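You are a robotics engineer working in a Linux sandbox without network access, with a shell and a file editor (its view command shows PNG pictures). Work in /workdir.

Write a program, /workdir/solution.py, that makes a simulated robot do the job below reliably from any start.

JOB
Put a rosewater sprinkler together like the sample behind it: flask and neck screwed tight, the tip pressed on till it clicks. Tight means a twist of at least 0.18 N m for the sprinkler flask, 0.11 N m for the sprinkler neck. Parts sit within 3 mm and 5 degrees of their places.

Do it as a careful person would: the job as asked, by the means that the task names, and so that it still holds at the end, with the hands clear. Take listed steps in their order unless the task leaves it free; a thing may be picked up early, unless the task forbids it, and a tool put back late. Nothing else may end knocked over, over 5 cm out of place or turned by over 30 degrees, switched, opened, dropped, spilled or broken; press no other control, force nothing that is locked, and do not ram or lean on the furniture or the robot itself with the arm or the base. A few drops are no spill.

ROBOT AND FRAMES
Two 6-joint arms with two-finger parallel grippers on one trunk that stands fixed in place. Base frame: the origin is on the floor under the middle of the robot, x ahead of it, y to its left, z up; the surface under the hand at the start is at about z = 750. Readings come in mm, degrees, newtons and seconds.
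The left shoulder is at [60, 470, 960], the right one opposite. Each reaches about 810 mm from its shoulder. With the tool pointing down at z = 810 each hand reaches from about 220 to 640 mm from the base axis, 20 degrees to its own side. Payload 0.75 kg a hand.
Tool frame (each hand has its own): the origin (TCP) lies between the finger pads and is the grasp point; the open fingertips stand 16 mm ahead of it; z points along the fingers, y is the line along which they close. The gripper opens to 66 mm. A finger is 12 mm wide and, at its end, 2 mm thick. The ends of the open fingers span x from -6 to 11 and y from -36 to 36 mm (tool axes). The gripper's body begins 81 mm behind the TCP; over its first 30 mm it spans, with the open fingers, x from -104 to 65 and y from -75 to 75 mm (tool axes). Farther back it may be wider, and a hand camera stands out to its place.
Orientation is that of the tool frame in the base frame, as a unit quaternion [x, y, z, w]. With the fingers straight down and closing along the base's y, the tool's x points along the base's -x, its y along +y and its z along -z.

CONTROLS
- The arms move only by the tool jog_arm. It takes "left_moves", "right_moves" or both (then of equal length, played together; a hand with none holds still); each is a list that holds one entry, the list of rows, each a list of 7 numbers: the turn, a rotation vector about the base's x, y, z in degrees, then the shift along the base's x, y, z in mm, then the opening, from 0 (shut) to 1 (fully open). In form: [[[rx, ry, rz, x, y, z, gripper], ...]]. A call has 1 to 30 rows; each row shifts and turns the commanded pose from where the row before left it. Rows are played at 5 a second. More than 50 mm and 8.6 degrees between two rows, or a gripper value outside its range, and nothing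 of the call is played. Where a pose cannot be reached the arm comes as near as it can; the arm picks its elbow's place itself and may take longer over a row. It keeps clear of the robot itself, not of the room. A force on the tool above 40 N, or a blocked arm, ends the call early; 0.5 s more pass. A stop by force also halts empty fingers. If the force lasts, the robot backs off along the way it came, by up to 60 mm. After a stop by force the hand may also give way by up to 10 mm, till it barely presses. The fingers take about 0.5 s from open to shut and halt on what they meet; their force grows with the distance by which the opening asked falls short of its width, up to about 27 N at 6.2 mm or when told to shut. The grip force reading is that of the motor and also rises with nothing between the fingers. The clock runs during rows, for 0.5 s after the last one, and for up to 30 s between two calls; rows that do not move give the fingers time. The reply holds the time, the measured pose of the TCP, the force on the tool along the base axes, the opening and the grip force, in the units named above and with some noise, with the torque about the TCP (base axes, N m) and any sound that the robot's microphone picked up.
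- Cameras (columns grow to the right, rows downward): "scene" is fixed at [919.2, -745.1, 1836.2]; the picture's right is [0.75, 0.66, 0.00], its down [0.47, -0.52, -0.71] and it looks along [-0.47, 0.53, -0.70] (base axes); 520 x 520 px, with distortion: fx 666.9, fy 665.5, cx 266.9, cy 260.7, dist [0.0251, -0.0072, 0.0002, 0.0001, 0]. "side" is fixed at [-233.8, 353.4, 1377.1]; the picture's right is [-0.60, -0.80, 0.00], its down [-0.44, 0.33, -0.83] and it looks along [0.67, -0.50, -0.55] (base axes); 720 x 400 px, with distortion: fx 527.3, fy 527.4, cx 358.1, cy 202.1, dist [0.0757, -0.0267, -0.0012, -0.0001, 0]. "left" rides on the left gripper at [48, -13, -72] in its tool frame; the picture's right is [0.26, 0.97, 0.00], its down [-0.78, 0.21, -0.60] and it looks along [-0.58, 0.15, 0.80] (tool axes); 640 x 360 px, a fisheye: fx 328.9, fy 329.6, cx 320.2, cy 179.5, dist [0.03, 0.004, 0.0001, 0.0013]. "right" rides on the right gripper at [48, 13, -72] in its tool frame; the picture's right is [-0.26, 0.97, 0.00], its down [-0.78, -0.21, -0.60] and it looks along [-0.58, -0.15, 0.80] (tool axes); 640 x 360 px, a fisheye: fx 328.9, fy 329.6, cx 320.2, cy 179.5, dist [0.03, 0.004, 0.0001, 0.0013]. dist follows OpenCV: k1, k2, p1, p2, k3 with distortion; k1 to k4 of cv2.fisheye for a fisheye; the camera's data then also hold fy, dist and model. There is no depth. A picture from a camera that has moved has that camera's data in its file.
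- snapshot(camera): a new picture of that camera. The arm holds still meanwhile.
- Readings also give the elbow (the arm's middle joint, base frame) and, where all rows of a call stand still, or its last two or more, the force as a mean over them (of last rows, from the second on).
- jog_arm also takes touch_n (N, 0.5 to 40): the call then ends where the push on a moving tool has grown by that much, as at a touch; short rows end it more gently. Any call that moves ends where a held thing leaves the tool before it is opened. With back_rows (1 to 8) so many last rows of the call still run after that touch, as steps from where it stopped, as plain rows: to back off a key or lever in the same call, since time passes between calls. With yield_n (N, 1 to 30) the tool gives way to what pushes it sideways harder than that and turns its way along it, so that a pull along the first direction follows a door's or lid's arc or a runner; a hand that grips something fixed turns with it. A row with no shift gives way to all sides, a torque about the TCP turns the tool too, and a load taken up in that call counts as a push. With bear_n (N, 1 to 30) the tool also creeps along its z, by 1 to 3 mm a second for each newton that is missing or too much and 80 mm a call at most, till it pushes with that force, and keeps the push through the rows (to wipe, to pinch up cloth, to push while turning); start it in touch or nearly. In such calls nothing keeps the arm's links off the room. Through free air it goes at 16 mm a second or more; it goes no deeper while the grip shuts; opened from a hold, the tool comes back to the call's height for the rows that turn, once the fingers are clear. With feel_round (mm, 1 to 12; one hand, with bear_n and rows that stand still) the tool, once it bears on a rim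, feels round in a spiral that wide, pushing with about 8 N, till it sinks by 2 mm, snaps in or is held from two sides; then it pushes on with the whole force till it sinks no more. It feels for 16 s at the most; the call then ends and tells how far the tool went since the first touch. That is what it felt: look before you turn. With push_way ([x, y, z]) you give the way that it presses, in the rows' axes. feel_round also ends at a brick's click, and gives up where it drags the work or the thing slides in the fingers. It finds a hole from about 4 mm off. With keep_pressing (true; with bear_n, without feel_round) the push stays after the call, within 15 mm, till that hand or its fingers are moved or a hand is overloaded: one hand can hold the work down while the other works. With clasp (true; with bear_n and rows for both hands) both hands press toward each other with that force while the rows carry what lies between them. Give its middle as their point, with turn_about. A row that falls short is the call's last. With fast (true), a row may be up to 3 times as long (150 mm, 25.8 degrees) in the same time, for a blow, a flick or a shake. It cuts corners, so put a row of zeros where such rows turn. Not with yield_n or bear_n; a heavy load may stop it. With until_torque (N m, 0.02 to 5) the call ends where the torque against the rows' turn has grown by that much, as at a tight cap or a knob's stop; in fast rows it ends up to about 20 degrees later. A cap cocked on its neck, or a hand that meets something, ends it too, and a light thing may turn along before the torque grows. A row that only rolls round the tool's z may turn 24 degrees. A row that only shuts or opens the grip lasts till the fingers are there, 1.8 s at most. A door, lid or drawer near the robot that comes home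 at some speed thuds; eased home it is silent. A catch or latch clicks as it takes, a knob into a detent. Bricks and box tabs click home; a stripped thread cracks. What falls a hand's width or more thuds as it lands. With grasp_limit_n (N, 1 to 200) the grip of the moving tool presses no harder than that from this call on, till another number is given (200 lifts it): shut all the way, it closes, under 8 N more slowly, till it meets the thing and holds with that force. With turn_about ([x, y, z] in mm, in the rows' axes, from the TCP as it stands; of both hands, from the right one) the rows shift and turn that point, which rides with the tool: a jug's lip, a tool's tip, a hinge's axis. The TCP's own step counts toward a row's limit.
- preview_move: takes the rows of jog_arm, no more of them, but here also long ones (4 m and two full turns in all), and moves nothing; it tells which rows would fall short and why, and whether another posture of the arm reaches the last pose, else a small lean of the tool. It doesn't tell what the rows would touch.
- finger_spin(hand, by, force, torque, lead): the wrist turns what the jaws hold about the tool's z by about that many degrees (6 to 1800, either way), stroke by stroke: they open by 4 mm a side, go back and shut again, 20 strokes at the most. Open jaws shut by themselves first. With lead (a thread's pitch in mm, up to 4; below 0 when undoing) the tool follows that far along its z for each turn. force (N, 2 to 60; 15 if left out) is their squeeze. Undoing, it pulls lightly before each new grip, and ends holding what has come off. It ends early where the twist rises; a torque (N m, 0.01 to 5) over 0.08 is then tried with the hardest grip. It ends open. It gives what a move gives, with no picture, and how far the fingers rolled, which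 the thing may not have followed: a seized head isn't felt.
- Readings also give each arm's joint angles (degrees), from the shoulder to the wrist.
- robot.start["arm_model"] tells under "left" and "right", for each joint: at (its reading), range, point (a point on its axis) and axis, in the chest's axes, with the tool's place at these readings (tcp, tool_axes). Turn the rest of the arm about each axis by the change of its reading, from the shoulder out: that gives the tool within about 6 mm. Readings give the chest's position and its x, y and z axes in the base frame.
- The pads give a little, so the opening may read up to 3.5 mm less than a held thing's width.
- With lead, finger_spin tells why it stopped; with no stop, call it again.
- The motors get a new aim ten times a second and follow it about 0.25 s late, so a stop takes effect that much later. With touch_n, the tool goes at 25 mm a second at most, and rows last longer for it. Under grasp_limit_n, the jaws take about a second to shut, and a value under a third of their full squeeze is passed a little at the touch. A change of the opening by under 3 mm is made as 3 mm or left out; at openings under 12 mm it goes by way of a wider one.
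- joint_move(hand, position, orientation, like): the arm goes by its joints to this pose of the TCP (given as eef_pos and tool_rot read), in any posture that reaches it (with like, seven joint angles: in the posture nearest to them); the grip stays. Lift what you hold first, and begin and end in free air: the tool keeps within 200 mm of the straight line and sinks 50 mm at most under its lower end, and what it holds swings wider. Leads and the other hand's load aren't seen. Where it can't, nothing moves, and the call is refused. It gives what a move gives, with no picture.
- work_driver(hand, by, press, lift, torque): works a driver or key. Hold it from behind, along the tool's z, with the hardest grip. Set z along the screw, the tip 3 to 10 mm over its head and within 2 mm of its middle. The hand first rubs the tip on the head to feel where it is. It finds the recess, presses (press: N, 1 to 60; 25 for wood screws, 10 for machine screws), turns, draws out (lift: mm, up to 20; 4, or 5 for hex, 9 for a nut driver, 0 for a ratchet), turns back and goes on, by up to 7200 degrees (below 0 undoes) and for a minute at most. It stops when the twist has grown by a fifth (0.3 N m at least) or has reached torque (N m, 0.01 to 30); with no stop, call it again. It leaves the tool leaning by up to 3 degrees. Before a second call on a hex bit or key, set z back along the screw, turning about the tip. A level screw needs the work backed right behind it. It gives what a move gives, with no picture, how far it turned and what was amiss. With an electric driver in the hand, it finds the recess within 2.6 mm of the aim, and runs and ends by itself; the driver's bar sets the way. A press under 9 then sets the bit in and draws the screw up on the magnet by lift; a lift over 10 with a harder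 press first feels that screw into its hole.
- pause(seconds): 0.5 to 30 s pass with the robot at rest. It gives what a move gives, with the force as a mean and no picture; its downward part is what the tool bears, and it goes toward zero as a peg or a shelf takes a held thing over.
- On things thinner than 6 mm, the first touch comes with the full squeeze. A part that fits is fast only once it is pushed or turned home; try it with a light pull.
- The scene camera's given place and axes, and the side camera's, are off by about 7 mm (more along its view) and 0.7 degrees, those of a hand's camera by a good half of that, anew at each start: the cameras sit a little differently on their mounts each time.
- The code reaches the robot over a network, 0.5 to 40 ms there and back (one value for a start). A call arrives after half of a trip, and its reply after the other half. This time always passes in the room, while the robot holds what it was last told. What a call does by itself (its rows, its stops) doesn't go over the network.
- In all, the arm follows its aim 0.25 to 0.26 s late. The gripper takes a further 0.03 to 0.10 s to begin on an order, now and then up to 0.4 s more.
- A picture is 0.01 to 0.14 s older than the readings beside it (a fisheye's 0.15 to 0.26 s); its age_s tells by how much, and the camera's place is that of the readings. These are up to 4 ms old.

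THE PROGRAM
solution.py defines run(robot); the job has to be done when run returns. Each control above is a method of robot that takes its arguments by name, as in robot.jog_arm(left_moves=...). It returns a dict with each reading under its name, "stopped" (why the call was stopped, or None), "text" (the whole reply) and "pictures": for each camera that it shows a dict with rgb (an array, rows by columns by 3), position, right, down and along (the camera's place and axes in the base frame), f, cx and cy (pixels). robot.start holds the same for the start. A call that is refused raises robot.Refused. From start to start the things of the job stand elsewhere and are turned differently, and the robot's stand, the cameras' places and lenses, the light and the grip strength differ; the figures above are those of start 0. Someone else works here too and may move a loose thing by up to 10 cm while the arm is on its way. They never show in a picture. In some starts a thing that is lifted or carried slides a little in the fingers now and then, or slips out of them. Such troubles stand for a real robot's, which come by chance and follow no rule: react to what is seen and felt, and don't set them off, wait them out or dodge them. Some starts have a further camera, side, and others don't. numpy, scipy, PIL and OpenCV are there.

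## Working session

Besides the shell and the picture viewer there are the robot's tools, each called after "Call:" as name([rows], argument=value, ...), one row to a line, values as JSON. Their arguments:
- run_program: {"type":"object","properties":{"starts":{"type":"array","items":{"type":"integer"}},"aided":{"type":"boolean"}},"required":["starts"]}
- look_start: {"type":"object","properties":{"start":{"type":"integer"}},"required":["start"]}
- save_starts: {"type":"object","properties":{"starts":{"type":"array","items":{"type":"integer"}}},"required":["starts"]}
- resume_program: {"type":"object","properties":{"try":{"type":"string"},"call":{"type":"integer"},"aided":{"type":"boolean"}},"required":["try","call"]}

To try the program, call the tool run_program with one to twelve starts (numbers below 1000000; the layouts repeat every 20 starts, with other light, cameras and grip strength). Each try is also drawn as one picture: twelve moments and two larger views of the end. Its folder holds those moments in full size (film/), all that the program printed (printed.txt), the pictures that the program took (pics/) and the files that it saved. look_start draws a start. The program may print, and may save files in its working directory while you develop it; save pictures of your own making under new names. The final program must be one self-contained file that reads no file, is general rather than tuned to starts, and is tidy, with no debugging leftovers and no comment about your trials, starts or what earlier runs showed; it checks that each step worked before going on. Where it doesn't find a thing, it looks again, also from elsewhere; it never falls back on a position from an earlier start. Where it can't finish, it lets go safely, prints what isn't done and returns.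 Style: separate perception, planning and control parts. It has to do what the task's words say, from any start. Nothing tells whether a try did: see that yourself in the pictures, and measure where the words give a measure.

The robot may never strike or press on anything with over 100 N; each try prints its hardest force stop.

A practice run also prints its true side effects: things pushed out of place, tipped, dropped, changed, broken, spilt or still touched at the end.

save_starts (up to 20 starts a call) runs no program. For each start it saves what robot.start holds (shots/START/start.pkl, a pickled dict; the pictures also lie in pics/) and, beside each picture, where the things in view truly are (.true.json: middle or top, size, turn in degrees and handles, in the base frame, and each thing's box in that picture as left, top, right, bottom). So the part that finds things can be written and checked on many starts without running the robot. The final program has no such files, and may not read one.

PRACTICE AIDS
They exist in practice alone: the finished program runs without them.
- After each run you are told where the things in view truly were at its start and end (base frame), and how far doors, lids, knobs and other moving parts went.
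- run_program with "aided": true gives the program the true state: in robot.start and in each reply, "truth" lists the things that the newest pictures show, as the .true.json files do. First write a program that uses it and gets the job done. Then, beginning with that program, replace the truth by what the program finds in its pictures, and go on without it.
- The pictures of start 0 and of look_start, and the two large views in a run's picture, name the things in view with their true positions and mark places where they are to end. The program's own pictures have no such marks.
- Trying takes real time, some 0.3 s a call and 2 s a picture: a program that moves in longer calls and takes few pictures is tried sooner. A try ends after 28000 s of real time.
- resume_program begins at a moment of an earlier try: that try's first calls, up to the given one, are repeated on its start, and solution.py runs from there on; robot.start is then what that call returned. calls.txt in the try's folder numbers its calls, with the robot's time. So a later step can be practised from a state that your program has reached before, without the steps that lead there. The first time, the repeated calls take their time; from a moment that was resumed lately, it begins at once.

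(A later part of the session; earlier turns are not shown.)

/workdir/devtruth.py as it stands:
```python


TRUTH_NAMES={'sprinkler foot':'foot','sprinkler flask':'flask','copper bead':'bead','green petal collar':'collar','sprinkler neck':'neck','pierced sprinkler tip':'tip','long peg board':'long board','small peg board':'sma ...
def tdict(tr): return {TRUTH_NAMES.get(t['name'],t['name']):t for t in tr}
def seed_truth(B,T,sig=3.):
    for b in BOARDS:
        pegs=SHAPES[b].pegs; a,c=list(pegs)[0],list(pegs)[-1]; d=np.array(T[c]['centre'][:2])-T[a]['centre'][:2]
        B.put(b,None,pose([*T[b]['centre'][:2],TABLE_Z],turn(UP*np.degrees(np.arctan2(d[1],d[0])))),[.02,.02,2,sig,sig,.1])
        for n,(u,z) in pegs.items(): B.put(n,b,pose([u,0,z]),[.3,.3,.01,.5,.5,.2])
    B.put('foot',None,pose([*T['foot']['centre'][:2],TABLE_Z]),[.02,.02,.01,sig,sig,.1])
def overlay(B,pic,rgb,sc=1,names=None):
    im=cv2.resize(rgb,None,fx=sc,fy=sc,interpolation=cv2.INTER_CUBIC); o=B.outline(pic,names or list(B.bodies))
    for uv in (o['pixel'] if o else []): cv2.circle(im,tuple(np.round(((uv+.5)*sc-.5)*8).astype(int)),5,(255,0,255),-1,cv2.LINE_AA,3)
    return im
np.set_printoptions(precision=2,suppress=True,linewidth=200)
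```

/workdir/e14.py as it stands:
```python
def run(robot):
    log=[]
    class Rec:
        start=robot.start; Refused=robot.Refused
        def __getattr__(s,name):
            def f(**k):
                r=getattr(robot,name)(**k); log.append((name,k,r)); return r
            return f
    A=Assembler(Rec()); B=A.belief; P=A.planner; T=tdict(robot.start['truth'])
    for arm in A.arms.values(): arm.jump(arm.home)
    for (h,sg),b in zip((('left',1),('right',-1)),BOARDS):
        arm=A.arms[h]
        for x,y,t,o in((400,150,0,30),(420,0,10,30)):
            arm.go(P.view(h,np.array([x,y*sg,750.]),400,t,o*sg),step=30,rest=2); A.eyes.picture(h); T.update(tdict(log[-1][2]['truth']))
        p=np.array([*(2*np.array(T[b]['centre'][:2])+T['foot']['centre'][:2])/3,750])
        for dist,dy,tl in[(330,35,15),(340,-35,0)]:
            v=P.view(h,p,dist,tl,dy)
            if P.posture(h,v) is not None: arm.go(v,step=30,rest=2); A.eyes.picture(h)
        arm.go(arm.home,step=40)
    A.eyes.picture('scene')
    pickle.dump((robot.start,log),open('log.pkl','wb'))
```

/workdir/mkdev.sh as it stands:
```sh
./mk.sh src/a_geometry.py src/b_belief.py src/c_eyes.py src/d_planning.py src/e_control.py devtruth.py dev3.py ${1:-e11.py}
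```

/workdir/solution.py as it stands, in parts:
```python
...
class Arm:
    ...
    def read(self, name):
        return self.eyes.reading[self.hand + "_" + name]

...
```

View /workdir/start0/pics/000_scene.png

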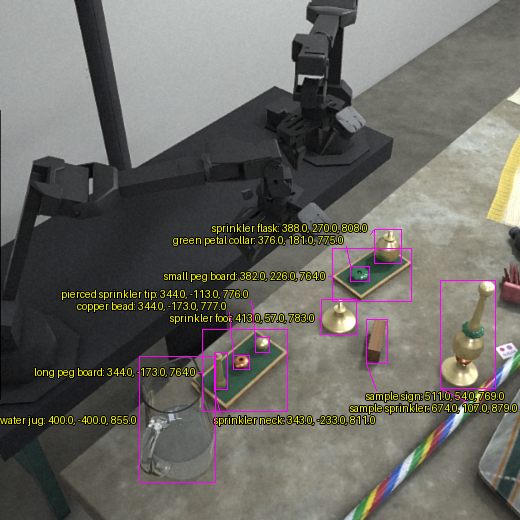

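```bash
cd /workdir && ls runs | tail -20; ls runs/029_start100; cat runs/028_start2/printed.txt | head -150
```

```text
025_start4
026_start4
026_start7
027_start1
027_start17
027_start4
028_start1
028_start2
028_start3
028_start4
029_start100
029_start101
029_start102
029_start103
029_start104
029_start105
029_start106
029_start107
029_start108
029_start109
calls.txt
film
film.png
log.pkl
pics
printed.txt
solution.py
site [335.59  63.42 750.  ] [464.13  80.74 749.99]
  look 9 #27 l long:0.38 neck:0.33 bead:0.50 foot:0.29 fing:0.56
  look 10 #29 l long:0.41 neck:0.30 bead:0.42 foot:0.27 fing:0.53
  look 11 #31 l long:0.44 bead:0.24 foot:0.29 fing:0.50
  look 12 #37 l long:0.16 foot:0.30 hold [ 0.74  0.15 45.61] [-0.04 -0.37]
     foot #38 rel [336.18  58.45 751.78] tilt 0.7 z 797.4 roll 0.9 lag 0.2 F [7.1, -9.9, -6.3] Tz 0.01 gap 23.1 T y144 t0 z750
     foot #39 rel [335.97  58.66 751.41] tilt 1.0 z 797.0 roll 0.7 lag 0.2 F [5.2, -9.1, 4.7] Tz -0.07 gap 23.1 T y144 t0 z750
  look 13 #44 l smal:0.47 coll:0.10 long:0.50 bead:0.70 foot:0.34 fing:0.56
foot at [335.33  58.82 750.01] [330.0, 56.0, 783.0]
  look 14 #50 r long:0.48 neck:0.37 bead:0.59 fing:0.57
  look 15 #52 r long:0.49 neck:0.38 bead:0.52 fing:0.58
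  look 16 #54 r long:0.46 neck:0.35 bead:0.42 fing:0.53
  look 17 #60 r long:0.47 neck:0.35 bead:0.57 hold [ 1.63 -0.08 15.15] [-11.65  -0.16]
  look 18 #63 r long:0.48 neck:0.37 bead:0.51 hold [ 2.39 -0.19 14.41] [-10.69  -0.15]
TOOK bead right
  look 19 #68 r smal:0.39 coll:0.14 flas:0.27 bead:0.43 foot:0.30 hold [ 2.4   0.08 14.37] [-10.24  -0.2 ]
  look 20 #69 l smal:0.37 coll:0.19 flas:0.17 bead:0.49 foot:0.30 fing:0.52
     bead #69 rel [ 0.76 -1.39 93.29] tilt 0.4 z 858.0 roll -0.8 lag -0.2 F [-3.0, -6.3, -0.2] Tz 0.02 gap 29.3 T y-150 t2 z842
  look 21 #71 r smal:0.38 coll:0.15 flas:0.25 bead:0.46 foot:0.31 hold [ 2.26  0.05 14.58] [-9.93 -0.19]
  look 22 #72 l smal:0.39 coll:0.12 flas:0.19 bead:0.58 foot:0.29 fing:0.53
     bead #72 rel [ 1.16  0.62 81.55] tilt 0.2 z 846.4 roll -0.8 lag -0.1 F [-3.5, -7.6, 0.8] Tz -0.06 gap 29.3 T y-150 t2 z830
  look 23 #74 r smal:0.38 coll:0.17 flas:0.23 bead:0.45 foot:0.30 hold [ 2.2   0.03 14.67] [-9.8  -0.16]
  look 24 #75 l smal:0.42 coll:0.12 flas:0.19 bead:0.58 foot:0.33 fing:0.53
     bead #75 rel [ 0.62  1.83 76.48] tilt 0.7 z 841.3 roll -0.9 lag -0.0 F [1.6, 1.7, 3.0] Tz -0.05 gap 29.3 T y-150 t2 z825
     bead #77 rel [ 0.68  0.58 62.24] tilt 0.1 z 827.1 roll -0.9 lag 0.1 F [1.1, 4.2, 1.8] Tz 0.01 gap 29.3 T y-150 t2 z811
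     bead #78 rel [ 0.59  1.09 42.73] tilt 0.1 z 807.6 roll -0.8 lag -0.0 F [-0.8, -4.1, 5.4] Tz -0.02 gap 29.3 T y-150 t2 z792
     bead #79 rel [ 0.73  1.36 42.74] tilt 0.0 z 807.6 roll -0.8 lag -0.1 F [-5.4, -10.6, 5.0] Tz 0.01 gap 29.3 T y-150 t2 z792
     bead #80 rel [ 0.71  1.23 42.64] tilt 0.0 z 807.5 roll -0.7 lag -0.2 F [-0.3, -3.0, 7.7] Tz 0.02 gap 29.3 T y-150 t2 z792
  look 25 #81 r smal:0.37 coll:0.13 flas:0.22 bead:0.42 foot:0.37 hold [ 2.25  0.05 14.86] [-9.53 -0.66]
  look 26 #82 l smal:0.41 coll:0.12 flas:0.19 bead:0.60 foot:0.27 fing:0.51
     bead #82 rel [-0.27  0.82 42.35] tilt 0.6 z 807.5 roll -0.7 lag -0.2 F [-0.3, -3.0, 7.7] Tz 0.02 gap 29.3 T y-150 t1 z792
  look 27 #87 r smal:0.33 coll:0.14 flas:0.25 bead:0.52 foot:0.37 fing:0.61
  look 28 #88 l smal:0.40 coll:0.05 flas:0.17 bead:0.53 foot:0.25 fing:0.51
     bead #88 rel [-0.43  0.43 42.37] tilt 0.2 z 833.8 roll -0.7 lag -0.1 F [1.1, 0.6, -4.3] Tz 0.03 gap 54.3 T y-150 t0 z792
  look 29 #95 l smal:0.51 coll:0.09 flas:0.35 fing:0.56
  look 30 #97 l smal:0.50 coll:0.11 flas:0.38 fing:0.54
  look 31 #99 l smal:0.49 coll:0.11 flas:0.33 fing:0.53
  look 32 #102 l smal:0.49 coll:0.08 flas:0.31 fing:0.52 hold [ 0.75 -0.04 43.46] [ 0.48 -0.13]
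  look 33 #105 l smal:0.53 coll:0.11 flas:0.32 fing:0.57 hold [ 0.68 -0.11 43.45] [ 0.56 -0.1 ]
TOOK flask left
  look 34 #109 l smal:0.49 coll:0.11 flas:0.24 long:0.49 neck:0.40 tip:0.42 foot:0.42 fing:0.53 hold [ 0.53  0.15 43.56] [ 0.6  -0.29]
  look 35 #110 r smal:0.28 coll:0.36 flas:0.26 long:0.34 neck:0.40 bead:0.40 tip:0.19 foot:0.35 fing:0.62
     flask #110 rel [-0.78  0.5  92.56] tilt 0.7 z 886.1 roll 0.6 lag 0.3 F [-2.8, 5.0, -1.7] Tz -0.02 gap 56.3 T y86 t1 z841
  look 36 #112 l smal:0.49 coll:0.10 flas:0.24 long:0.50 neck:0.39 bead:0.54 tip:0.43 foot:0.42 fing:0.55 hold [ 0.53  0.15 43.59] [ 0.58 -0.28]
  look 37 #113 r smal:0.30 coll:0.31 flas:0.26 long:0.35 neck:0.39 bead:0.44 tip:0.19 foot:0.36 fing:0.61
     flask #113 rel [ 1.43 -2.39 82.15] tilt 0.2 z 875.7 roll 0.6 lag 0.2 F [1.0, -0.8, 0.3] Tz -0.02 gap 56.3 T y87 t1 z831
  look 38 #115 l smal:0.48 coll:0.11 flas:0.24 long:0.50 neck:0.41 tip:0.41 foot:0.41 fing:0.56 hold [ 0.52  0.14 43.59] [ 0.59 -0.27]
  look 39 #116 r smal:0.28 coll:0.33 flas:0.29 long:0.35 neck:0.39 bead:0.44 tip:0.18 foot:0.34 fing:0.60
     flask #116 rel [ 0.85 -2.69 75.36] tilt 0.5 z 869.0 roll 0.8 lag -0.0 F [1.9, -1.0, 1.2] Tz -0.01 gap 56.3 T y87 t0 z825
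     flask #119 rel [ 0.6   0.32 64.  ] tilt 0.3 z 857.6 roll 0.5 lag 0.3 F [0.5, 0.3, 1.4] Tz 0.0 gap 56.3 T y87 t1 z813
     flask #120 rel [ 0.7   0.54 60.63] tilt 0.2 z 854.2 roll 0.5 lag 0.4 F [-0.5, 0.3, 5.2] Tz -0.01 gap 56.3 T y87 t0 z810
     flask #121 rel [ 0.41  0.47 60.53] tilt 0.2 z 854.1 roll 0.6 lag 0.3 F [-3.2, 5.0, 4.9] Tz 0.05 gap 56.3 T y87 t0 z810
     flask #122 rel [ 0.21  0.78 60.34] tilt 0.2 z 853.9 roll 0.6 lag 0.1 F [1.8, -2.3, 11.1] Tz 0.04 gap 56.3 T y87 t0 z810
  look 40 #123 l smal:0.47 coll:0.11 flas:0.22 long:0.50 neck:0.41 tip:0.42 foot:0.38 fing:0.56 hold [ 0.08  0.15 43.56] [ 1.44 -0.4 ]
  look 41 #124 r smal:0.30 coll:0.31 flas:0.32 long:0.35 neck:0.40 bead:0.46 tip:0.20 foot:0.38 fing:0.62
     flask #124 rel [ 0.5  -0.11 59.95] tilt 0.7 z 853.5 roll 0.7 lag 0.1 F [1.8, -2.3, 11.1] Tz 0.04 gap 56.3 T y87 t0 z810
     flask #128 rel [ 0.   0.  59.9] tilt 0.0 z 853.0 roll -149.4 lag -0.4 F [-1.8, 0.7, 12.5] Tz 0.05 gap 56.3 150.10304352670292 T y-63 t0 z809
  look 42 #135 l smal:0.54 flas:0.24 foot:0.45 fing:0.42
  look 43 #137 l smal:0.52 flas:0.22 foot:0.44 fing:0.43
     flask #144 rel [-0.08  0.17 60.2 ] tilt 0.3 z 852.1 roll -149.4 lag -0.3 F [-0.5, 1.1, 12.0] Tz 0.04 gap 56.1 460.72197743146944 T y-14 t0 z808
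  look 44 #151 l smal:0.54 flas:0.22 foot:0.43 fing:0.41
  look 45 #153 l smal:0.55 flas:0.24 foot:0.48 fing:0.45
     flask #160 rel [-0.12  0.26 59.5 ] tilt 0.4 z 852.1 roll -149.8 lag 0.1 F [3.0, -5.7, 11.5] Tz -0.01 gap 56.8 771.6177478031607 T y35 t0 z807
  look 46 #167 l smal:0.52 flas:0.22 foot:0.42 fing:0.40
  look 47 #169 l smal:0.54 flas:0.23 foot:0.47 fing:0.45
     flask #176 rel [-0.14  0.31 58.67] tilt 0.4 z 851.2 roll -118.6 lag -0.0 F [0.3, -0.3, 15.4] Tz 0.02 gap 57.0 1051.6367329751956 T y115 t0 z806
     flask #177 rel [-0.14  0.31 58.67] tilt 0.4 z 851.1 roll -130.1 lag -0.5 F [0.8, -0.7, 15.3] Tz 0.07 gap 57.0 1063.6367329751956 T y103 t0 z806
     flask #178 rel [-0.14  0.31 58.67] tilt 0.4 z 851.1 roll -142.2 lag -0.4 F [2.4, -3.1, 17.1] Tz 0.0 gap 57.0 1075.6367329751956 T y91 t0 z806
     flask #179 rel [-0.14  0.31 58.67] tilt 0.4 z 851.1 roll -153.9 lag -0.7 F [-0.1, -0.4, 12.5] Tz 0.13 gap 57.0 1087.6367329751956 T y80 t0 z806
     flask #179 rel [-0.14  0.31 58.67] tilt 0.4 z 851.1 roll -153.9 lag -0.7 F [-0.1, -0.4, 12.5] Tz 0.13 gap 57.0 1087.6367329751956 T y80 t0 z806
  look 48 #186 l smal:0.52 flas:0.25 foot:0.44 fing:0.43
  look 49 #188 l smal:0.52 flas:0.25 foot:0.45 fing:0.45
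     flask #196 rel [-0.15  0.34 57.51] tilt 0.5 z 851.9 roll 151.3 lag -1.9 F [-1.8, 0.4, 16.2] Tz 0.26 gap 57.0 1099.6367329751956 T y70 t0 z806
     flask #197 rel [-0.15  0.34 57.51] tilt 0.5 z 851.9 roll 148.1 lag -2.6 F [-1.8, 1.1, 17.8] Tz 0.36 gap 57.0 1103.6367329751956 T y67 t0 z806
     flask #197 rel [-0.15  0.34 57.51] tilt 0.5 z 851.9 roll 148.1 lag -2.6 F [-1.8, 1.1, 17.8] Tz 0.36 gap 57.0 1103.6367329751956 T y67 t0 z806
  look 50 #202 l smal:0.51 coll:0.08 flas:0.27 foot:0.40 fing:0.42
     flask #202 rel [-0.15  0.34 57.24] tilt 0.5 z 923.4 roll 148.1 lag 0.1 F [-0.2, -0.1, -4.5] Tz 0.02 gap 66.0 T y67 t0 z806
  look 51 #206 l smal:0.54 coll:0.08 flas:0.21 bead:0.46 foot:0.37 fing:0.62
  look 52 #208 l smal:0.52 coll:0.05 foot:0.45 fing:0.56
  look 53 #210 l smal:0.51 coll:0.05 foot:0.44 fing:0.56
  look 54 #216 l smal:0.51 coll:0.05 foot:0.39 fing:0.42 hold [-0.83 -0.1  13.83] [0.39 0.31]
  look 55 #219 l smal:0.53 coll:0.13 foot:0.43 fing:0.54 hold [-0.5   0.12 14.19] [0.59 0.35]
TOOK collar left
  look 56 #223 l smal:0.48 coll:0.15 flas:0.27 long:0.54 foot:0.41 fing:0.52 hold [-0.32  0.1  13.87] [0.44 0.18]
  look 57 #224 r smal:0.35 coll:0.29 flas:0.30 long:0.33 neck:0.37 bead:0.40 tip:0.25 foot:0.32 fing:0.59
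     collar #224 rel [ -1.65   0.71 120.62] tilt 0.4 z 940.7 roll 1.4 lag 0.3 F [-2.9, 4.9, -1.8] Tz 0.02 gap 38.7 T y58 t1 z926
  look 58 #226 l smal:0.52 coll:0.14 flas:0.27 long:0.52 foot:0.43 fing:0.52 hold [-0.14  0.05 13.61] [0.15 0.22]
  look 59 #227 r smal:0.35 coll:0.22 flas:0.31 long:0.35 neck:0.40 bead:0.41 tip:0.28 foot:0.31 fing:0.60
     collar #227 rel [  0.63  -1.75 104.53] tilt 0.5 z 924.4 roll 0.9 lag 0.4 F [3.0, -4.7, 1.7] Tz -0.02 gap 38.7 T y58 t1 z910
  look 60 #229 l smal:0.52 coll:0.15 flas:0.27 long:0.51 foot:0.41 fing:0.51 hold [-0.1   0.05 13.55] [0.06 0.17]
  look 61 #230 r smal:0.35 coll:0.30 flas:0.33 long:0.33 neck:0.37 bead:0.36 tip:0.26 foot:0.31 fing:0.59
     collar #230 rel [  0.77  -1.8  102.41] tilt 0.6 z 922.1 roll 1.1 lag 0.5 F [6.4, -9.3, 0.0] Tz 0.03 gap 38.7 T y58 t1 z907
     collar #235 rel [-0.48  0.56 87.  ] tilt 0.4 z 906.8 roll 1.0 lag 0.6 F [-0.9, 0.6, 1.2] Tz -0.02 gap 38.7 T y58 t10 z888
     collar #236 rel [-0.28  0.63 73.73] tilt 0.3 z 893.5 roll 0.9 lag 0.7 F [-0.6, -0.9, 6.8] Tz 0.01 gap 38.7 T y58 t8 z876
     collar #237 rel [-0.25  0.35 72.36] tilt 0.5 z 892.1 roll 0.9 lag 0.7 F [3.1, -2.2, 9.8] Tz -0.06 gap 38.7 T y58 t1 z878
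  look 62 #238 l smal:0.52 coll:0.15 flas:0.27 long:0.54 foot:0.44 fing:0.52 hold [-0.11  0.09 13.36] [-0.14  0.21]
  look 63 #239 r smal:0.35 coll:0.31 flas:0.31 long:0.34 neck:0.35 bead:0.41 tip:0.26 foot:0.29 fing:0.58
     collar #239 rel [-0.44  0.01 72.34] tilt 0.3 z 891.9 roll 0.9 lag 0.7 F [3.1, -2.2, 9.8] Tz -0.06 gap 38.7 T y58 t1 z878
  look 64 #244 l smal:0.51 coll:0.23 flas:0.26 long:0.50 neck:0.41 tip:0.34 foot:0.43 fing:0.55
  look 65 #245 r smal:0.35 coll:0.38 flas:0.33 long:0.32 neck:0.36 bead:0.40 tip:0.26 foot:0.30 fing:0.59
     collar #245 rel [-0.1  -0.08 72.28] tilt 0.0 z 916.9 roll 0.9 lag 0.4 F [0.1, -0.1, -4.5] Tz 0.0 gap 64.9 T y58 t0 z878
  look 66 #249 r long:0.52 neck:0.32 foot:0.42 fing:0.60
  look 67 #251 r long:0.50 neck:0.40 tip:0.34 fing:0.57
  look 68 #253 r long:0.50 neck:0.36 tip:0.29 fing:0.55
  look 69 #259 r long:0.51 neck:0.38 tip:0.24 hold [ 6.25 -0.02 41.93] [-11.71  -0.  ]
  look 70 #262 r long:0.51 neck:0.35 tip:0.36 hold [ 6.25 -0.01 42.  ] [-11.7   -0.01]
TOOK neck right
  look 71 #267 r coll:0.30 flas:0.37 neck:0.27 hold [ 6.94  0.24 42.48] [-12.26  -0.37]
  look 72 #268 l smal:0.45 coll:0.59 flas:0.31 long:0.46 neck:0.30 bead:0.57 foot:0.29 fing:0.55
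     neck #268 rel [ -0.46   0.96 115.53] tilt 0.9 z 965.2 roll -0.7 lag -0.4 F [-4.1, -8.6, -2.8] Tz -0.02 gap 13.9 T y161 t0 z919
  look 73 #270 r coll:0.22 flas:0.38 neck:0.28 hold [ 6.82  0.19 43.16] [-12.37  -0.39]
  look 74 #271 l smal:0.40 coll:0.53 flas:0.27 long:0.43 neck:0.36 bead:0.52 foot:0.26 fing:0.53
     neck #271 rel [  0.91   2.04 106.02] tilt 0.3 z 956.0 roll -0.7 lag -0.2 F [10.2, 17.3, 1.6] Tz -0.02 gap 13.9 T y161 t1 z910
  look 75 #273 r coll:0.23 flas:0.42 neck:0.31 hold [ 6.77  0.16 43.53] [-12.24  -0.37]
  look 76 #274 l smal:0.45 coll:0.59 flas:0.31 long:0.46 neck:0.41 bead:0.51 foot:0.31 fing:0.56
     neck #274 rel [ 0.66  1.06 98.4 ] tilt 0.4 z 948.6 roll -0.7 lag -0.1 F [9.1, 18.1, 0.1] Tz -0.01 gap 13.9 T y161 t1 z903
     neck #279 rel [ 1.    0.2  93.05] tilt 0.7 z 943.2 roll -0.7 lag 0.1 F [7.7, 15.2, 2.4] Tz -0.01 gap 13.9 T y161 t1 z898
     neck #280 rel [ 1.02  0.   93.04] tilt 0.7 z 943.2 roll -0.7 lag 0.1 F [3.1, 6.1, 5.4] Tz 0.03 gap 13.9 T y161 t1 z898
     neck #281 rel [ 1.02 -0.09 93.13] tilt 0.7 z 943.3 roll -0.7 lag 0.1 F [-1.8, -5.5, 2.9] Tz 0.02 gap 13.9 T y161 t1 z898
  look 77 #282 r coll:0.21 flas:0.39 neck:0.36 hold [ 6.83  0.1  44.23] [-11.65  -0.22]
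  look 78 #283 l smal:0.40 coll:0.54 flas:0.28 long:0.43 neck:0.37 bead:0.54 foot:0.28 fing:0.53
     neck #283 rel [ 0.89  0.58 93.13] tilt 1.3 z 944.0 roll -0.7 lag 0.1 F [-1.8, -5.5, 2.9] Tz 0.02 gap 13.9 T y161 t1 z898
  look 79 #285 r coll:0.27 flas:0.41 neck:0.37 hold [ 6.53  0.12 45.04] [-11.05  -0.19]
  look 80 #286 l smal:0.44 coll:0.59 flas:0.31 long:0.47 neck:0.41 bead:0.54 foot:0.31 fing:0.55
     neck #286 rel [ -0.28  -0.91 106.2 ] tilt 1.2 z 957.7 roll -0.7 lag -0.1 F [-6.4, -12.0, -4.9] Tz -0.01 gap 13.9 T y161 t1 z911
  look 81 #288 r coll:0.25 flas:0.40 neck:0.37 hold [ 6.48  0.1  45.25] [-11.22  -0.22]
  look 82 #289 l smal:0.45 coll:0.59 flas:0.31 long:0.47 neck:0.42 bead:0.54 foot:0.32 fing:0.56
     neck #289 rel [  0.03  -1.92 107.03] tilt 0.6 z 958.8 roll -0.7 lag -0.1 F [-7.3, -14.2, -4.1] Tz 0.01 gap 13.9 T y161 t0 z913
  look 83 #291 r coll:0.25 flas:0.42 neck:0.35 hold [ 6.45  0.09 45.33] [-11.25  -0.22]
  look 84 #292 l smal:0.44 coll:0.58 flas:0.29 long:0.46 neck:0.42 bead:0.56 foot:0.30 fing:0.56
     neck #292 rel [  0.91  -0.31 102.66] tilt 0.7 z 954.4 roll -0.5 lag -0.3 F [1.6, 3.8, 2.2] Tz 0.02 gap 13.9 T y161 t0 z908
     neck #295 rel [ 0.26  0.6  92.65] tilt 0.5 z 944.4 roll -0.5 lag -0.5 F [7.4, 15.3, 2.7] Tz -0.02 gap 13.9 T y161 t0 z899
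     neck #296 rel [-0.27  0.04 89.39] tilt 0.3 z 941.2 roll -0.5 lag -0.5 F [-5.4, -11.0, -3.8] Tz 0.0 gap 13.9 T y161 t0 z895
     neck #297 rel [-0.09  0.57 87.19] tilt 0.5 z 939.0 roll -0.5 lag -0.5 F [4.4, 8.2, 10.7] Tz -0.01 gap 13.9 T y161 t0 z893
  look 85 #298 r coll:0.24 flas:0.39 neck:0.39 hold [ 6.62 -0.05 45.33] [-11.33   0.04]
  look 86 #299 l smal:0.42 coll:0.57 flas:0.31 long:0.45 neck:0.38 bead:0.57 foot:0.29 fing:0.55
     neck #299 rel [-0.16  0.6  87.75] tilt 0.7 z 939.6 roll -0.5 lag -0.5 F [4.4, 8.2, 10.7] Tz -0.01 gap 13.9 T y161 t0 z893
  look 87 #304 r smal:0.41 neck:0.29 fing:0.58
  look 88 #305 l smal:0.44 coll:0.59 flas:0.29 long:0.45 neck:0.41 bead:0.59 foot:0.29 fing:0.57
     neck #305 rel [-0.12  0.13 87.38] tilt 0.6 z 1024.1 roll -0.5 lag -0.3 F [7.9, 15.4, 4.6] Tz -0.02 gap 39.8 T y161 t0 z893
  look 89 #312 l smal:0.46 coll:0.41 flas:0.31 long:0.41 neck:0.34 foot:0.41 fing:0.51
  look 90 #316 l smal:0.53 coll:0.27 flas:0.31 neck:0.37 foot:0.43 fing:0.39
  look 91 #318 l smal:0.52 coll:0.26 flas:0.29 neck:0.39 foot:0.46 fing:0.41
     neck #325 rel [-0.12  0.21 87.79] tilt 0.5 z 933.8 roll -149.9 lag 0.2 F [-2.9, 3.2, 7.6] Tz 0.05 gap 14.7 310.82747212096126 T y-149 t0 z892
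  look 92 #332 l smal:0.55 coll:0.30 flas:0.29 neck:0.38 foot:0.45 fing:0.41
  look 93 #334 l smal:0.49 coll:0.20 flas:0.27 neck:0.36 foot:0.40 fing:0.38
     neck #341 rel [-0.07  0.17 87.34] tilt 0.5 z 935.8 roll -149.7 lag 0.2 F [0.4, -2.1, 11.7] Tz 0.0 gap 14.1 621.3232676688746 T y-100 t0 z891
  look 94 #348 l smal:0.53 coll:0.25 flas:0.31 neck:0.39 foot:0.48 fing:0.40
  look 95 #350 l smal:0.50 coll:0.26 flas:0.28 neck:0.38 foot:0.41 fing:0.39
     neck #356 rel [-0.04  0.16 86.21] tilt 0.5 z 932.0 roll -149.4 lag -0.0 F [1.7, -2.7, 10.6] Tz 0.02 gap 14.5 931.608609746323 T y-51 t0 z890
```

```bash
cd /workdir && ./mkdev.sh e14.py && python -c "import ast;ast.parse(open('solution.py').read())" && echo ok
```

```text
ok
```

Call:
run_program(starts=[110,111,112,113,114,115,116,117,118,119], aided=true)

```text
start 110: the program ran to its end; ended at 29 s after 21 calls; force stops 0; side effects: none; picture: runs/030_start110/film.png
truly, at the start (base frame, mm): sprinkler foot middle [452.0, 0.0, 783.0], turned 108.0 degrees; copper bead middle [398.0, -214.0, 777.0], turned 104.0 degrees; green petal collar middle [387.0, 123.0, 775.0], turned 106.0 degrees; sprinkler flask middle [362.0, 209.0, 808.0], turned 106.0 degrees; sprinkler neck middle [413.0, -272.0, 811.0], turned 104.0 degrees; pierced sprinkler tip middle [383.0, -156.0, 776.0], turned 104.0 degrees; small peg board middle [375.0, 166.0, 764.0], turned -74.0 degrees; long peg board middle [398.0, -214.0, 764.0], turned -76.0 degrees; sample sprinkler middle [539.0, 208.0, 879.0], turned 57.0 degrees; water jug middle [400.0, -450.0, 855.0], turned -70.0 degrees; sample sign middle [608.0, -13.0, 769.0], turned -78.0 degrees
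truly, at the end (base frame, mm): sprinkler foot middle [452.0, 0.0, 783.0], turned 108.0 degrees; copper bead middle [398.0, -214.0, 777.0], turned 104.0 degrees; green petal collar middle [387.0, 123.0, 775.0], turned 106.0 degrees; sprinkler flask middle [362.0, 209.0, 808.0], turned 106.0 degrees; sprinkler neck middle [413.0, -272.0, 811.0], turned 104.0 degrees; pierced sprinkler tip middle [383.0, -156.0, 776.0], turned 104.0 degrees; water jug middle [400.0, -450.0, 855.0], turned -70.0 degrees; long peg board middle [398.0, -214.0, 764.0], turned -76.0 degrees; small peg board middle [375.0, 166.0, 764.0], turned -74.0 degrees; sample sprinkler middle [539.0, 208.0, 879.0], turned 57.0 degrees

start 111: the program ran to its end; ended at 29 s after 21 calls; force stops 0; side effects: none; picture: runs/030_start111/film.png
truly, at the start (base frame, mm): sprinkler foot middle [465.0, 100.0, 783.0], turned 82.0 degrees; copper bead middle [422.0, -73.0, 777.0], turned 76.0 degrees; green petal collar middle [411.0, 231.0, 775.0], turned 99.0 degrees; sprinkler flask middle [397.0, 320.0, 808.0], turned 99.0 degrees; sprinkler neck middle [408.0, -131.0, 811.0], turned 76.0 degrees; pierced sprinkler tip middle [436.0, -14.0, 776.0], turned 76.0 degrees; water jug middle [450.0, -300.0, 855.0], turned -70.0 degrees; long peg board middle [422.0, -73.0, 764.0], turned -104.0 degrees; small peg board middle [404.0, 276.0, 764.0], turned -81.0 degrees; sample sign middle [526.0, 301.0, 769.0], turned -53.0 degrees
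truly, at the end (base frame, mm): sprinkler foot middle [465.0, 100.0, 783.0], turned 82.0 degrees; copper bead middle [422.0, -73.0, 777.0], turned 76.0 degrees; green petal collar middle [411.0, 231.0, 775.0], turned 99.0 degrees; sprinkler flask middle [397.0, 320.0, 808.0], turned 99.0 degrees; sprinkler neck middle [408.0, -131.0, 811.0], turned 76.0 degrees; pierced sprinkler tip middle [436.0, -14.0, 776.0], turned 76.0 degrees; water jug middle [450.0, -300.0, 855.0], turned -70.0 degrees; small peg board middle [404.0, 276.0, 764.0], turned -81.0 degrees; sample sign middle [526.0, 301.0, 769.0], turned -53.0 degrees; long peg board middle [422.0, -73.0, 764.0], turned -104.0 degrees

start 112: the program ran to its end; ended at 29 s after 21 calls; force stops 0; side effects: none; picture: runs/030_start112/film.png
truly, at the start (base frame, mm): sprinkler foot middle [447.0, 109.0, 783.0], turned 73.0 degrees; copper bead middle [399.0, -76.0, 777.0], turned 102.0 degrees; green petal collar middle [331.0, 132.0, 775.0], turned 93.0 degrees; sprinkler flask middle [326.0, 222.0, 808.0], turned 93.0 degrees; sprinkler neck middle [412.0, -135.0, 811.0], turned 102.0 degrees; pierced sprinkler tip middle [386.0, -18.0, 776.0], turned 102.0 degrees; water jug middle [400.0, -300.0, 855.0], turned -70.0 degrees; long peg board middle [399.0, -76.0, 764.0], turned -78.0 degrees; small peg board middle [328.0, 177.0, 764.0], turned -87.0 degrees; sample sign middle [472.0, 297.0, 769.0], turned -65.0 degrees; sample sprinkler middle [636.0, 331.0, 879.0], turned 123.0 degrees
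truly, at the end (base frame, mm): sprinkler foot middle [447.0, 109.0, 783.0], turned 73.0 degrees; copper bead middle [399.0, -76.0, 777.0], turned 102.0 degrees; green petal collar middle [331.0, 132.0, 775.0], turned 93.0 degrees; sprinkler flask middle [326.0, 222.0, 808.0], turned 93.0 degrees; sprinkler neck middle [412.0, -135.0, 811.0], turned 102.0 degrees; pierced sprinkler tip middle [386.0, -18.0, 776.0], turned 102.0 degrees; water jug middle [400.0, -300.0, 855.0], turned -70.0 degrees; small peg board middle [328.0, 177.0, 764.0], turned -87.0 degrees; sample sign middle [472.0, 297.0, 769.0], turned -65.0 degrees; long peg board middle [399.0, -76.0, 764.0], turned -78.0 degrees

start 113: the program ran to its end; ended at 29 s after 21 calls; force stops 0; side effects: none; picture: runs/030_start113/film.png
truly, at the start (base frame, mm): sprinkler foot middle [365.0, 140.0, 783.0], turned 121.0 degrees; copper bead middle [398.0, -83.0, 777.0], turned 81.0 degrees; green petal collar middle [371.0, 277.0, 775.0], turned 111.0 degrees; sprinkler flask middle [339.0, 361.0, 808.0], turned 111.0 degrees; sprinkler neck middle [388.0, -143.0, 811.0], turned 81.0 degrees; pierced sprinkler tip middle [407.0, -24.0, 776.0], turned 81.0 degrees; small peg board middle [355.0, 319.0, 764.0], turned -69.0 degrees; sample sign middle [487.0, 206.0, 769.0], turned -72.0 degrees; sample sprinkler middle [592.0, 310.0, 879.0], turned 93.0 degrees; long peg board middle [398.0, -83.0, 764.0], turned -99.0 degrees; water jug middle [350.0, -300.0, 855.0], turned -70.0 degrees; white paper wrapper middle [671.0, 322.0, 751.0], its own corners [[675.0, 297.0, 750.0], [694.0, 333.0, 750.0], [667.0, 347.0, 750.0], [649.0, 312.0, 750.0]], 100% lying open;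 red and green broom middle [715.0, 29.0, 774.0], turned 16.0 degrees; black oil bottle middle [563.0, 616.0, 772.0], turned 58.0 degrees; lid middle [521.0, 643.0, 772.0], turned 58.0 degrees
truly, at the end (base frame, mm): sprinkler foot middle [365.0, 140.0, 783.0], turned 121.0 degrees; copper bead middle [398.0, -83.0, 777.0], turned 81.0 degrees; green petal collar middle [371.0, 277.0, 775.0], turned 111.0 degrees; sprinkler flask middle [339.0, 361.0, 808.0], turned 111.0 degrees; sprinkler neck middle [388.0, -143.0, 811.0], turned 81.0 degrees; pierced sprinkler tip middle [407.0, -24.0, 776.0], turned 81.0 degrees; water jug middle [350.0, -300.0, 855.0], turned -70.0 degrees; small peg board middle [355.0, 319.0, 764.0], turned -69.0 degrees; sample sign middle [487.0, 206.0, 769.0], turned -72.0 degrees; sample sprinkler middle [592.0, 310.0, 879.0], turned 93.0 degrees; long peg board middle [398.0, -83.0, 764.0], turned -99.0 degrees

start 114: the program ran to its end; ended at 29 s after 21 calls; force stops 0; side effects: none; picture: runs/030_start114/film.png
truly, at the start (base frame, mm): sprinkler foot middle [513.0, -66.0, 783.0], turned 109.0 degrees; copper bead middle [427.0, -237.0, 777.0], turned 97.0 degrees; green petal collar middle [430.0, 56.0, 775.0], turned 72.0 degrees; sprinkler flask middle [458.0, 142.0, 808.0], turned 72.0 degrees; sprinkler neck middle [434.0, -297.0, 811.0], turned 97.0 degrees; pierced sprinkler tip middle [420.0, -178.0, 776.0], turned 97.0 degrees; small peg board middle [444.0, 99.0, 764.0], turned -108.0 degrees; water jug middle [450.0, -500.0, 855.0], turned -70.0 degrees; long peg board middle [427.0, -237.0, 764.0], turned -83.0 degrees; sample sign middle [599.0, 83.0, 769.0], turned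 -93.0 degrees; sample sprinkler middle [680.0, 20.0, 879.0], turned 61.0 degrees
truly, at the end (base frame, mm): sprinkler foot middle [513.0, -66.0, 783.0], turned 109.0 degrees; copper bead middle [427.0, -237.0, 777.0], turned 97.0 degrees; green petal collar middle [430.0, 56.0, 775.0], turned 72.0 degrees; sprinkler flask middle [458.0, 142.0, 808.0], turned 72.0 degrees; sprinkler neck middle [434.0, -297.0, 811.0], turned 97.0 degrees; pierced sprinkler tip middle [420.0, -178.0, 776.0], turned 97.0 degrees; water jug middle [450.0, -500.0, 855.0], turned -70.0 degrees; long peg board middle [427.0, -237.0, 764.0], turned -83.0 degrees; small peg board middle [444.0, 99.0, 764.0], turned -108.0 degrees

start 115: the program ran to its end; ended at 29 s after 21 calls; force stops 0; side effects: none; picture: runs/030_start115/film.png
truly, at the start (base frame, mm): sprinkler foot middle [445.0, 125.0, 783.0], turned 104.0 degrees; copper bead middle [400.0, -35.0, 777.0], turned 109.0 degrees; green petal collar middle [371.0, 241.0, 775.0], turned 100.0 degrees; sprinkler flask middle [355.0, 330.0, 808.0], turned 100.0 degrees; sprinkler neck middle [420.0, -92.0, 811.0], turned 109.0 degrees; pierced sprinkler tip middle [381.0, 21.0, 776.0], turned 109.0 degrees; long peg board middle [400.0, -35.0, 764.0], turned -71.0 degrees; water jug middle [400.0, -300.0, 855.0], turned -70.0 degrees; small peg board middle [363.0, 286.0, 764.0], turned -80.0 degrees; sample sign middle [533.0, 271.0, 769.0], turned -72.0 degrees; sample sprinkler middle [630.0, 226.0, 879.0], turned 110.0 degrees
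truly, at the end (base frame, mm): sprinkler foot middle [445.0, 125.0, 783.0], turned 104.0 degrees; copper bead middle [400.0, -35.0, 777.0], turned 109.0 degrees; green petal collar middle [371.0, 241.0, 775.0], turned 100.0 degrees; sprinkler flask middle [355.0, 330.0, 808.0], turned 100.0 degrees; sprinkler neck middle [420.0, -92.0, 811.0], turned 109.0 degrees; pierced sprinkler tip middle [381.0, 21.0, 776.0], turned 109.0 degrees; water jug middle [400.0, -300.0, 855.0], turned -70.0 degrees; small peg board middle [363.0, 286.0, 764.0], turned -80.0 degrees; sample sign middle [533.0, 271.0, 769.0], turned -72.0 degrees

start 116: the program ran to its end; ended at 29 s after 21 calls; force stops 0; side effects: none; picture: runs/030_start116/film.png
truly, at the start (base frame, mm): sprinkler foot middle [458.0, 61.0, 783.0], turned 88.0 degrees; copper bead middle [395.0, -84.0, 777.0], turned 88.0 degrees; green petal collar middle [448.0, 202.0, 775.0], turned 101.0 degrees; sprinkler flask middle [431.0, 291.0, 808.0], turned 101.0 degrees; sprinkler neck middle [393.0, -144.0, 811.0], turned 88.0 degrees; pierced sprinkler tip middle [397.0, -24.0, 776.0], turned 88.0 degrees; long peg board middle [395.0, -84.0, 764.0], turned -92.0 degrees; water jug middle [400.0, -350.0, 855.0], turned -70.0 degrees; small peg board middle [439.0, 246.0, 764.0], turned -79.0 degrees; sample sprinkler middle [619.0, 196.0, 879.0], turned 102.0 degrees; sample sign middle [549.0, 85.0, 769.0], turned -102.0 degrees
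truly, at the end (base frame, mm): sprinkler foot middle [458.0, 61.0, 783.0], turned 88.0 degrees; copper bead middle [395.0, -84.0, 777.0], turned 88.0 degrees; green petal collar middle [448.0, 202.0, 775.0], turned 101.0 degrees; sprinkler flask middle [431.0, 291.0, 808.0], turned 101.0 degrees; sprinkler neck middle [393.0, -144.0, 811.0], turned 88.0 degrees; pierced sprinkler tip middle [397.0, -24.0, 776.0], turned 88.0 degrees; water jug middle [400.0, -350.0, 855.0], turned -70.0 degrees; small peg board middle [439.0, 246.0, 764.0], turned -79.0 degrees; long peg board middle [395.0, -84.0, 764.0], turned -92.0 degrees

start 117: the program ran to its end; ended at 29 s after 21 calls; force stops 0; side effects: none; picture: runs/030_start117/film.png
truly, at the start (base frame, mm): sprinkler foot middle [497.0, 49.0, 783.0], turned 70.0 degrees; copper bead middle [458.0, -159.0, 777.0], turned 66.0 degrees; green petal collar middle [369.0, 140.0, 775.0], turned 92.0 degrees; sprinkler flask middle [365.0, 230.0, 808.0], turned 92.0 degrees; sprinkler neck middle [433.0, -213.0, 811.0], turned 66.0 degrees; pierced sprinkler tip middle [483.0, -104.0, 776.0], turned 66.0 degrees; long peg board middle [458.0, -159.0, 764.0], turned -114.0 degrees; small peg board middle [367.0, 185.0, 764.0], turned -88.0 degrees; water jug middle [450.0, -400.0, 855.0], turned -70.0 degrees; sample sprinkler middle [591.0, 266.0, 879.0], turned 57.0 degrees; sample sign middle [691.0, 58.0, 769.0], turned -75.0 degrees
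truly, at the end (base frame, mm): sprinkler foot middle [497.0, 49.0, 783.0], turned 70.0 degrees; copper bead middle [458.0, -159.0, 777.0], turned 66.0 degrees; green petal collar middle [369.0, 140.0, 775.0], turned 92.0 degrees; sprinkler flask middle [365.0, 230.0, 808.0], turned 92.0 degrees; sprinkler neck middle [433.0, -213.0, 811.0], turned 66.0 degrees; pierced sprinkler tip middle [483.0, -104.0, 776.0], turned 66.0 degrees; water jug middle [450.0, -400.0, 855.0], turned -70.0 degrees; small peg board middle [367.0, 185.0, 764.0], turned -88.0 degrees; long peg board middle [458.0, -159.0, 764.0], turned -114.0 degrees; sample sprinkler middle [591.0, 266.0, 879.0], turned 57.0 degrees

start 118: the program ran to its end; ended at 28 s after 21 calls; force stops 0; side effects: none; picture: runs/030_start118/film.png
truly, at the start (base frame, mm): sprinkler foot middle [428.0, -50.0, 783.0], turned 82.0 degrees; copper bead middle [381.0, -225.0, 777.0], turned 109.0 degrees; green petal collar middle [417.0, 71.0, 775.0], turned 89.0 degrees; sprinkler flask middle [419.0, 161.0, 808.0], turned 89.0 degrees; sprinkler neck middle [401.0, -281.0, 811.0], turned 109.0 degrees; pierced sprinkler tip middle [362.0, -168.0, 776.0], turned 109.0 degrees; small peg board middle [418.0, 116.0, 764.0], turned -91.0 degrees; water jug middle [400.0, -450.0, 855.0], turned -70.0 degrees; sample sign middle [550.0, 56.0, 769.0], turned -89.0 degrees; long peg board middle [381.0, -225.0, 764.0], turned -71.0 degrees; sample sprinkler middle [651.0, 107.0, 879.0], turned 62.0 degrees
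truly, at the end (base frame, mm): sprinkler foot middle [428.0, -50.0, 783.0], turned 82.0 degrees; copper bead middle [381.0, -225.0, 777.0], turned 109.0 degrees; green petal collar middle [417.0, 71.0, 775.0], turned 89.0 degrees; sprinkler flask middle [419.0, 161.0, 808.0], turned 89.0 degrees; sprinkler neck middle [401.0, -281.0, 811.0], turned 109.0 degrees; pierced sprinkler tip middle [362.0, -168.0, 776.0], turned 109.0 degrees; water jug middle [400.0, -450.0, 855.0], turned -70.0 degrees; long peg board middle [381.0, -225.0, 764.0], turned -71.0 degrees; small peg board middle [418.0, 116.0, 764.0], turned -91.0 degrees

start 119: the program ran to its end; ended at 29 s after 21 calls; force stops 0; side effects: none; picture: runs/030_start119/film.png
truly, at the start (base frame, mm): sprinkler foot middle [457.0, 54.0, 783.0], turned 103.0 degrees; copper bead middle [347.0, -123.0, 777.0], turned 77.0 degrees; green petal collar middle [440.0, 173.0, 775.0], turned 99.0 degrees; sprinkler flask middle [426.0, 262.0, 808.0], turned 99.0 degrees; sprinkler neck middle [334.0, -181.0, 811.0], turned 77.0 degrees; pierced sprinkler tip middle [361.0, -64.0, 776.0], turned 77.0 degrees; long peg board middle [347.0, -123.0, 764.0], turned -103.0 degrees; small peg board middle [433.0, 217.0, 764.0], turned -81.0 degrees; water jug middle [400.0, -350.0, 855.0], turned -70.0 degrees; sample sign middle [549.0, 170.0, 769.0], turned -76.0 degrees; sample sprinkler middle [604.0, 304.0, 879.0], turned 99.0 degrees
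truly, at the end (base frame, mm): sprinkler foot middle [457.0, 54.0, 783.0], turned 103.0 degrees; copper bead middle [347.0, -123.0, 777.0], turned 77.0 degrees; green petal collar middle [440.0, 173.0, 775.0], turned 99.0 degrees; sprinkler flask middle [426.0, 262.0, 808.0], turned 99.0 degrees; sprinkler neck middle [334.0, -181.0, 811.0], turned 77.0 degrees; pierced sprinkler tip middle [361.0, -64.0, 776.0], turned 77.0 degrees; water jug middle [400.0, -350.0, 855.0], turned -70.0 degrees; small peg board middle [433.0, 217.0, 764.0], turned -81.0 degrees; long peg board middle [347.0, -123.0, 764.0], turned -103.0 degrees; sample sprinkler middle [604.0, 304.0, 879.0], turned 99.0 degrees
```

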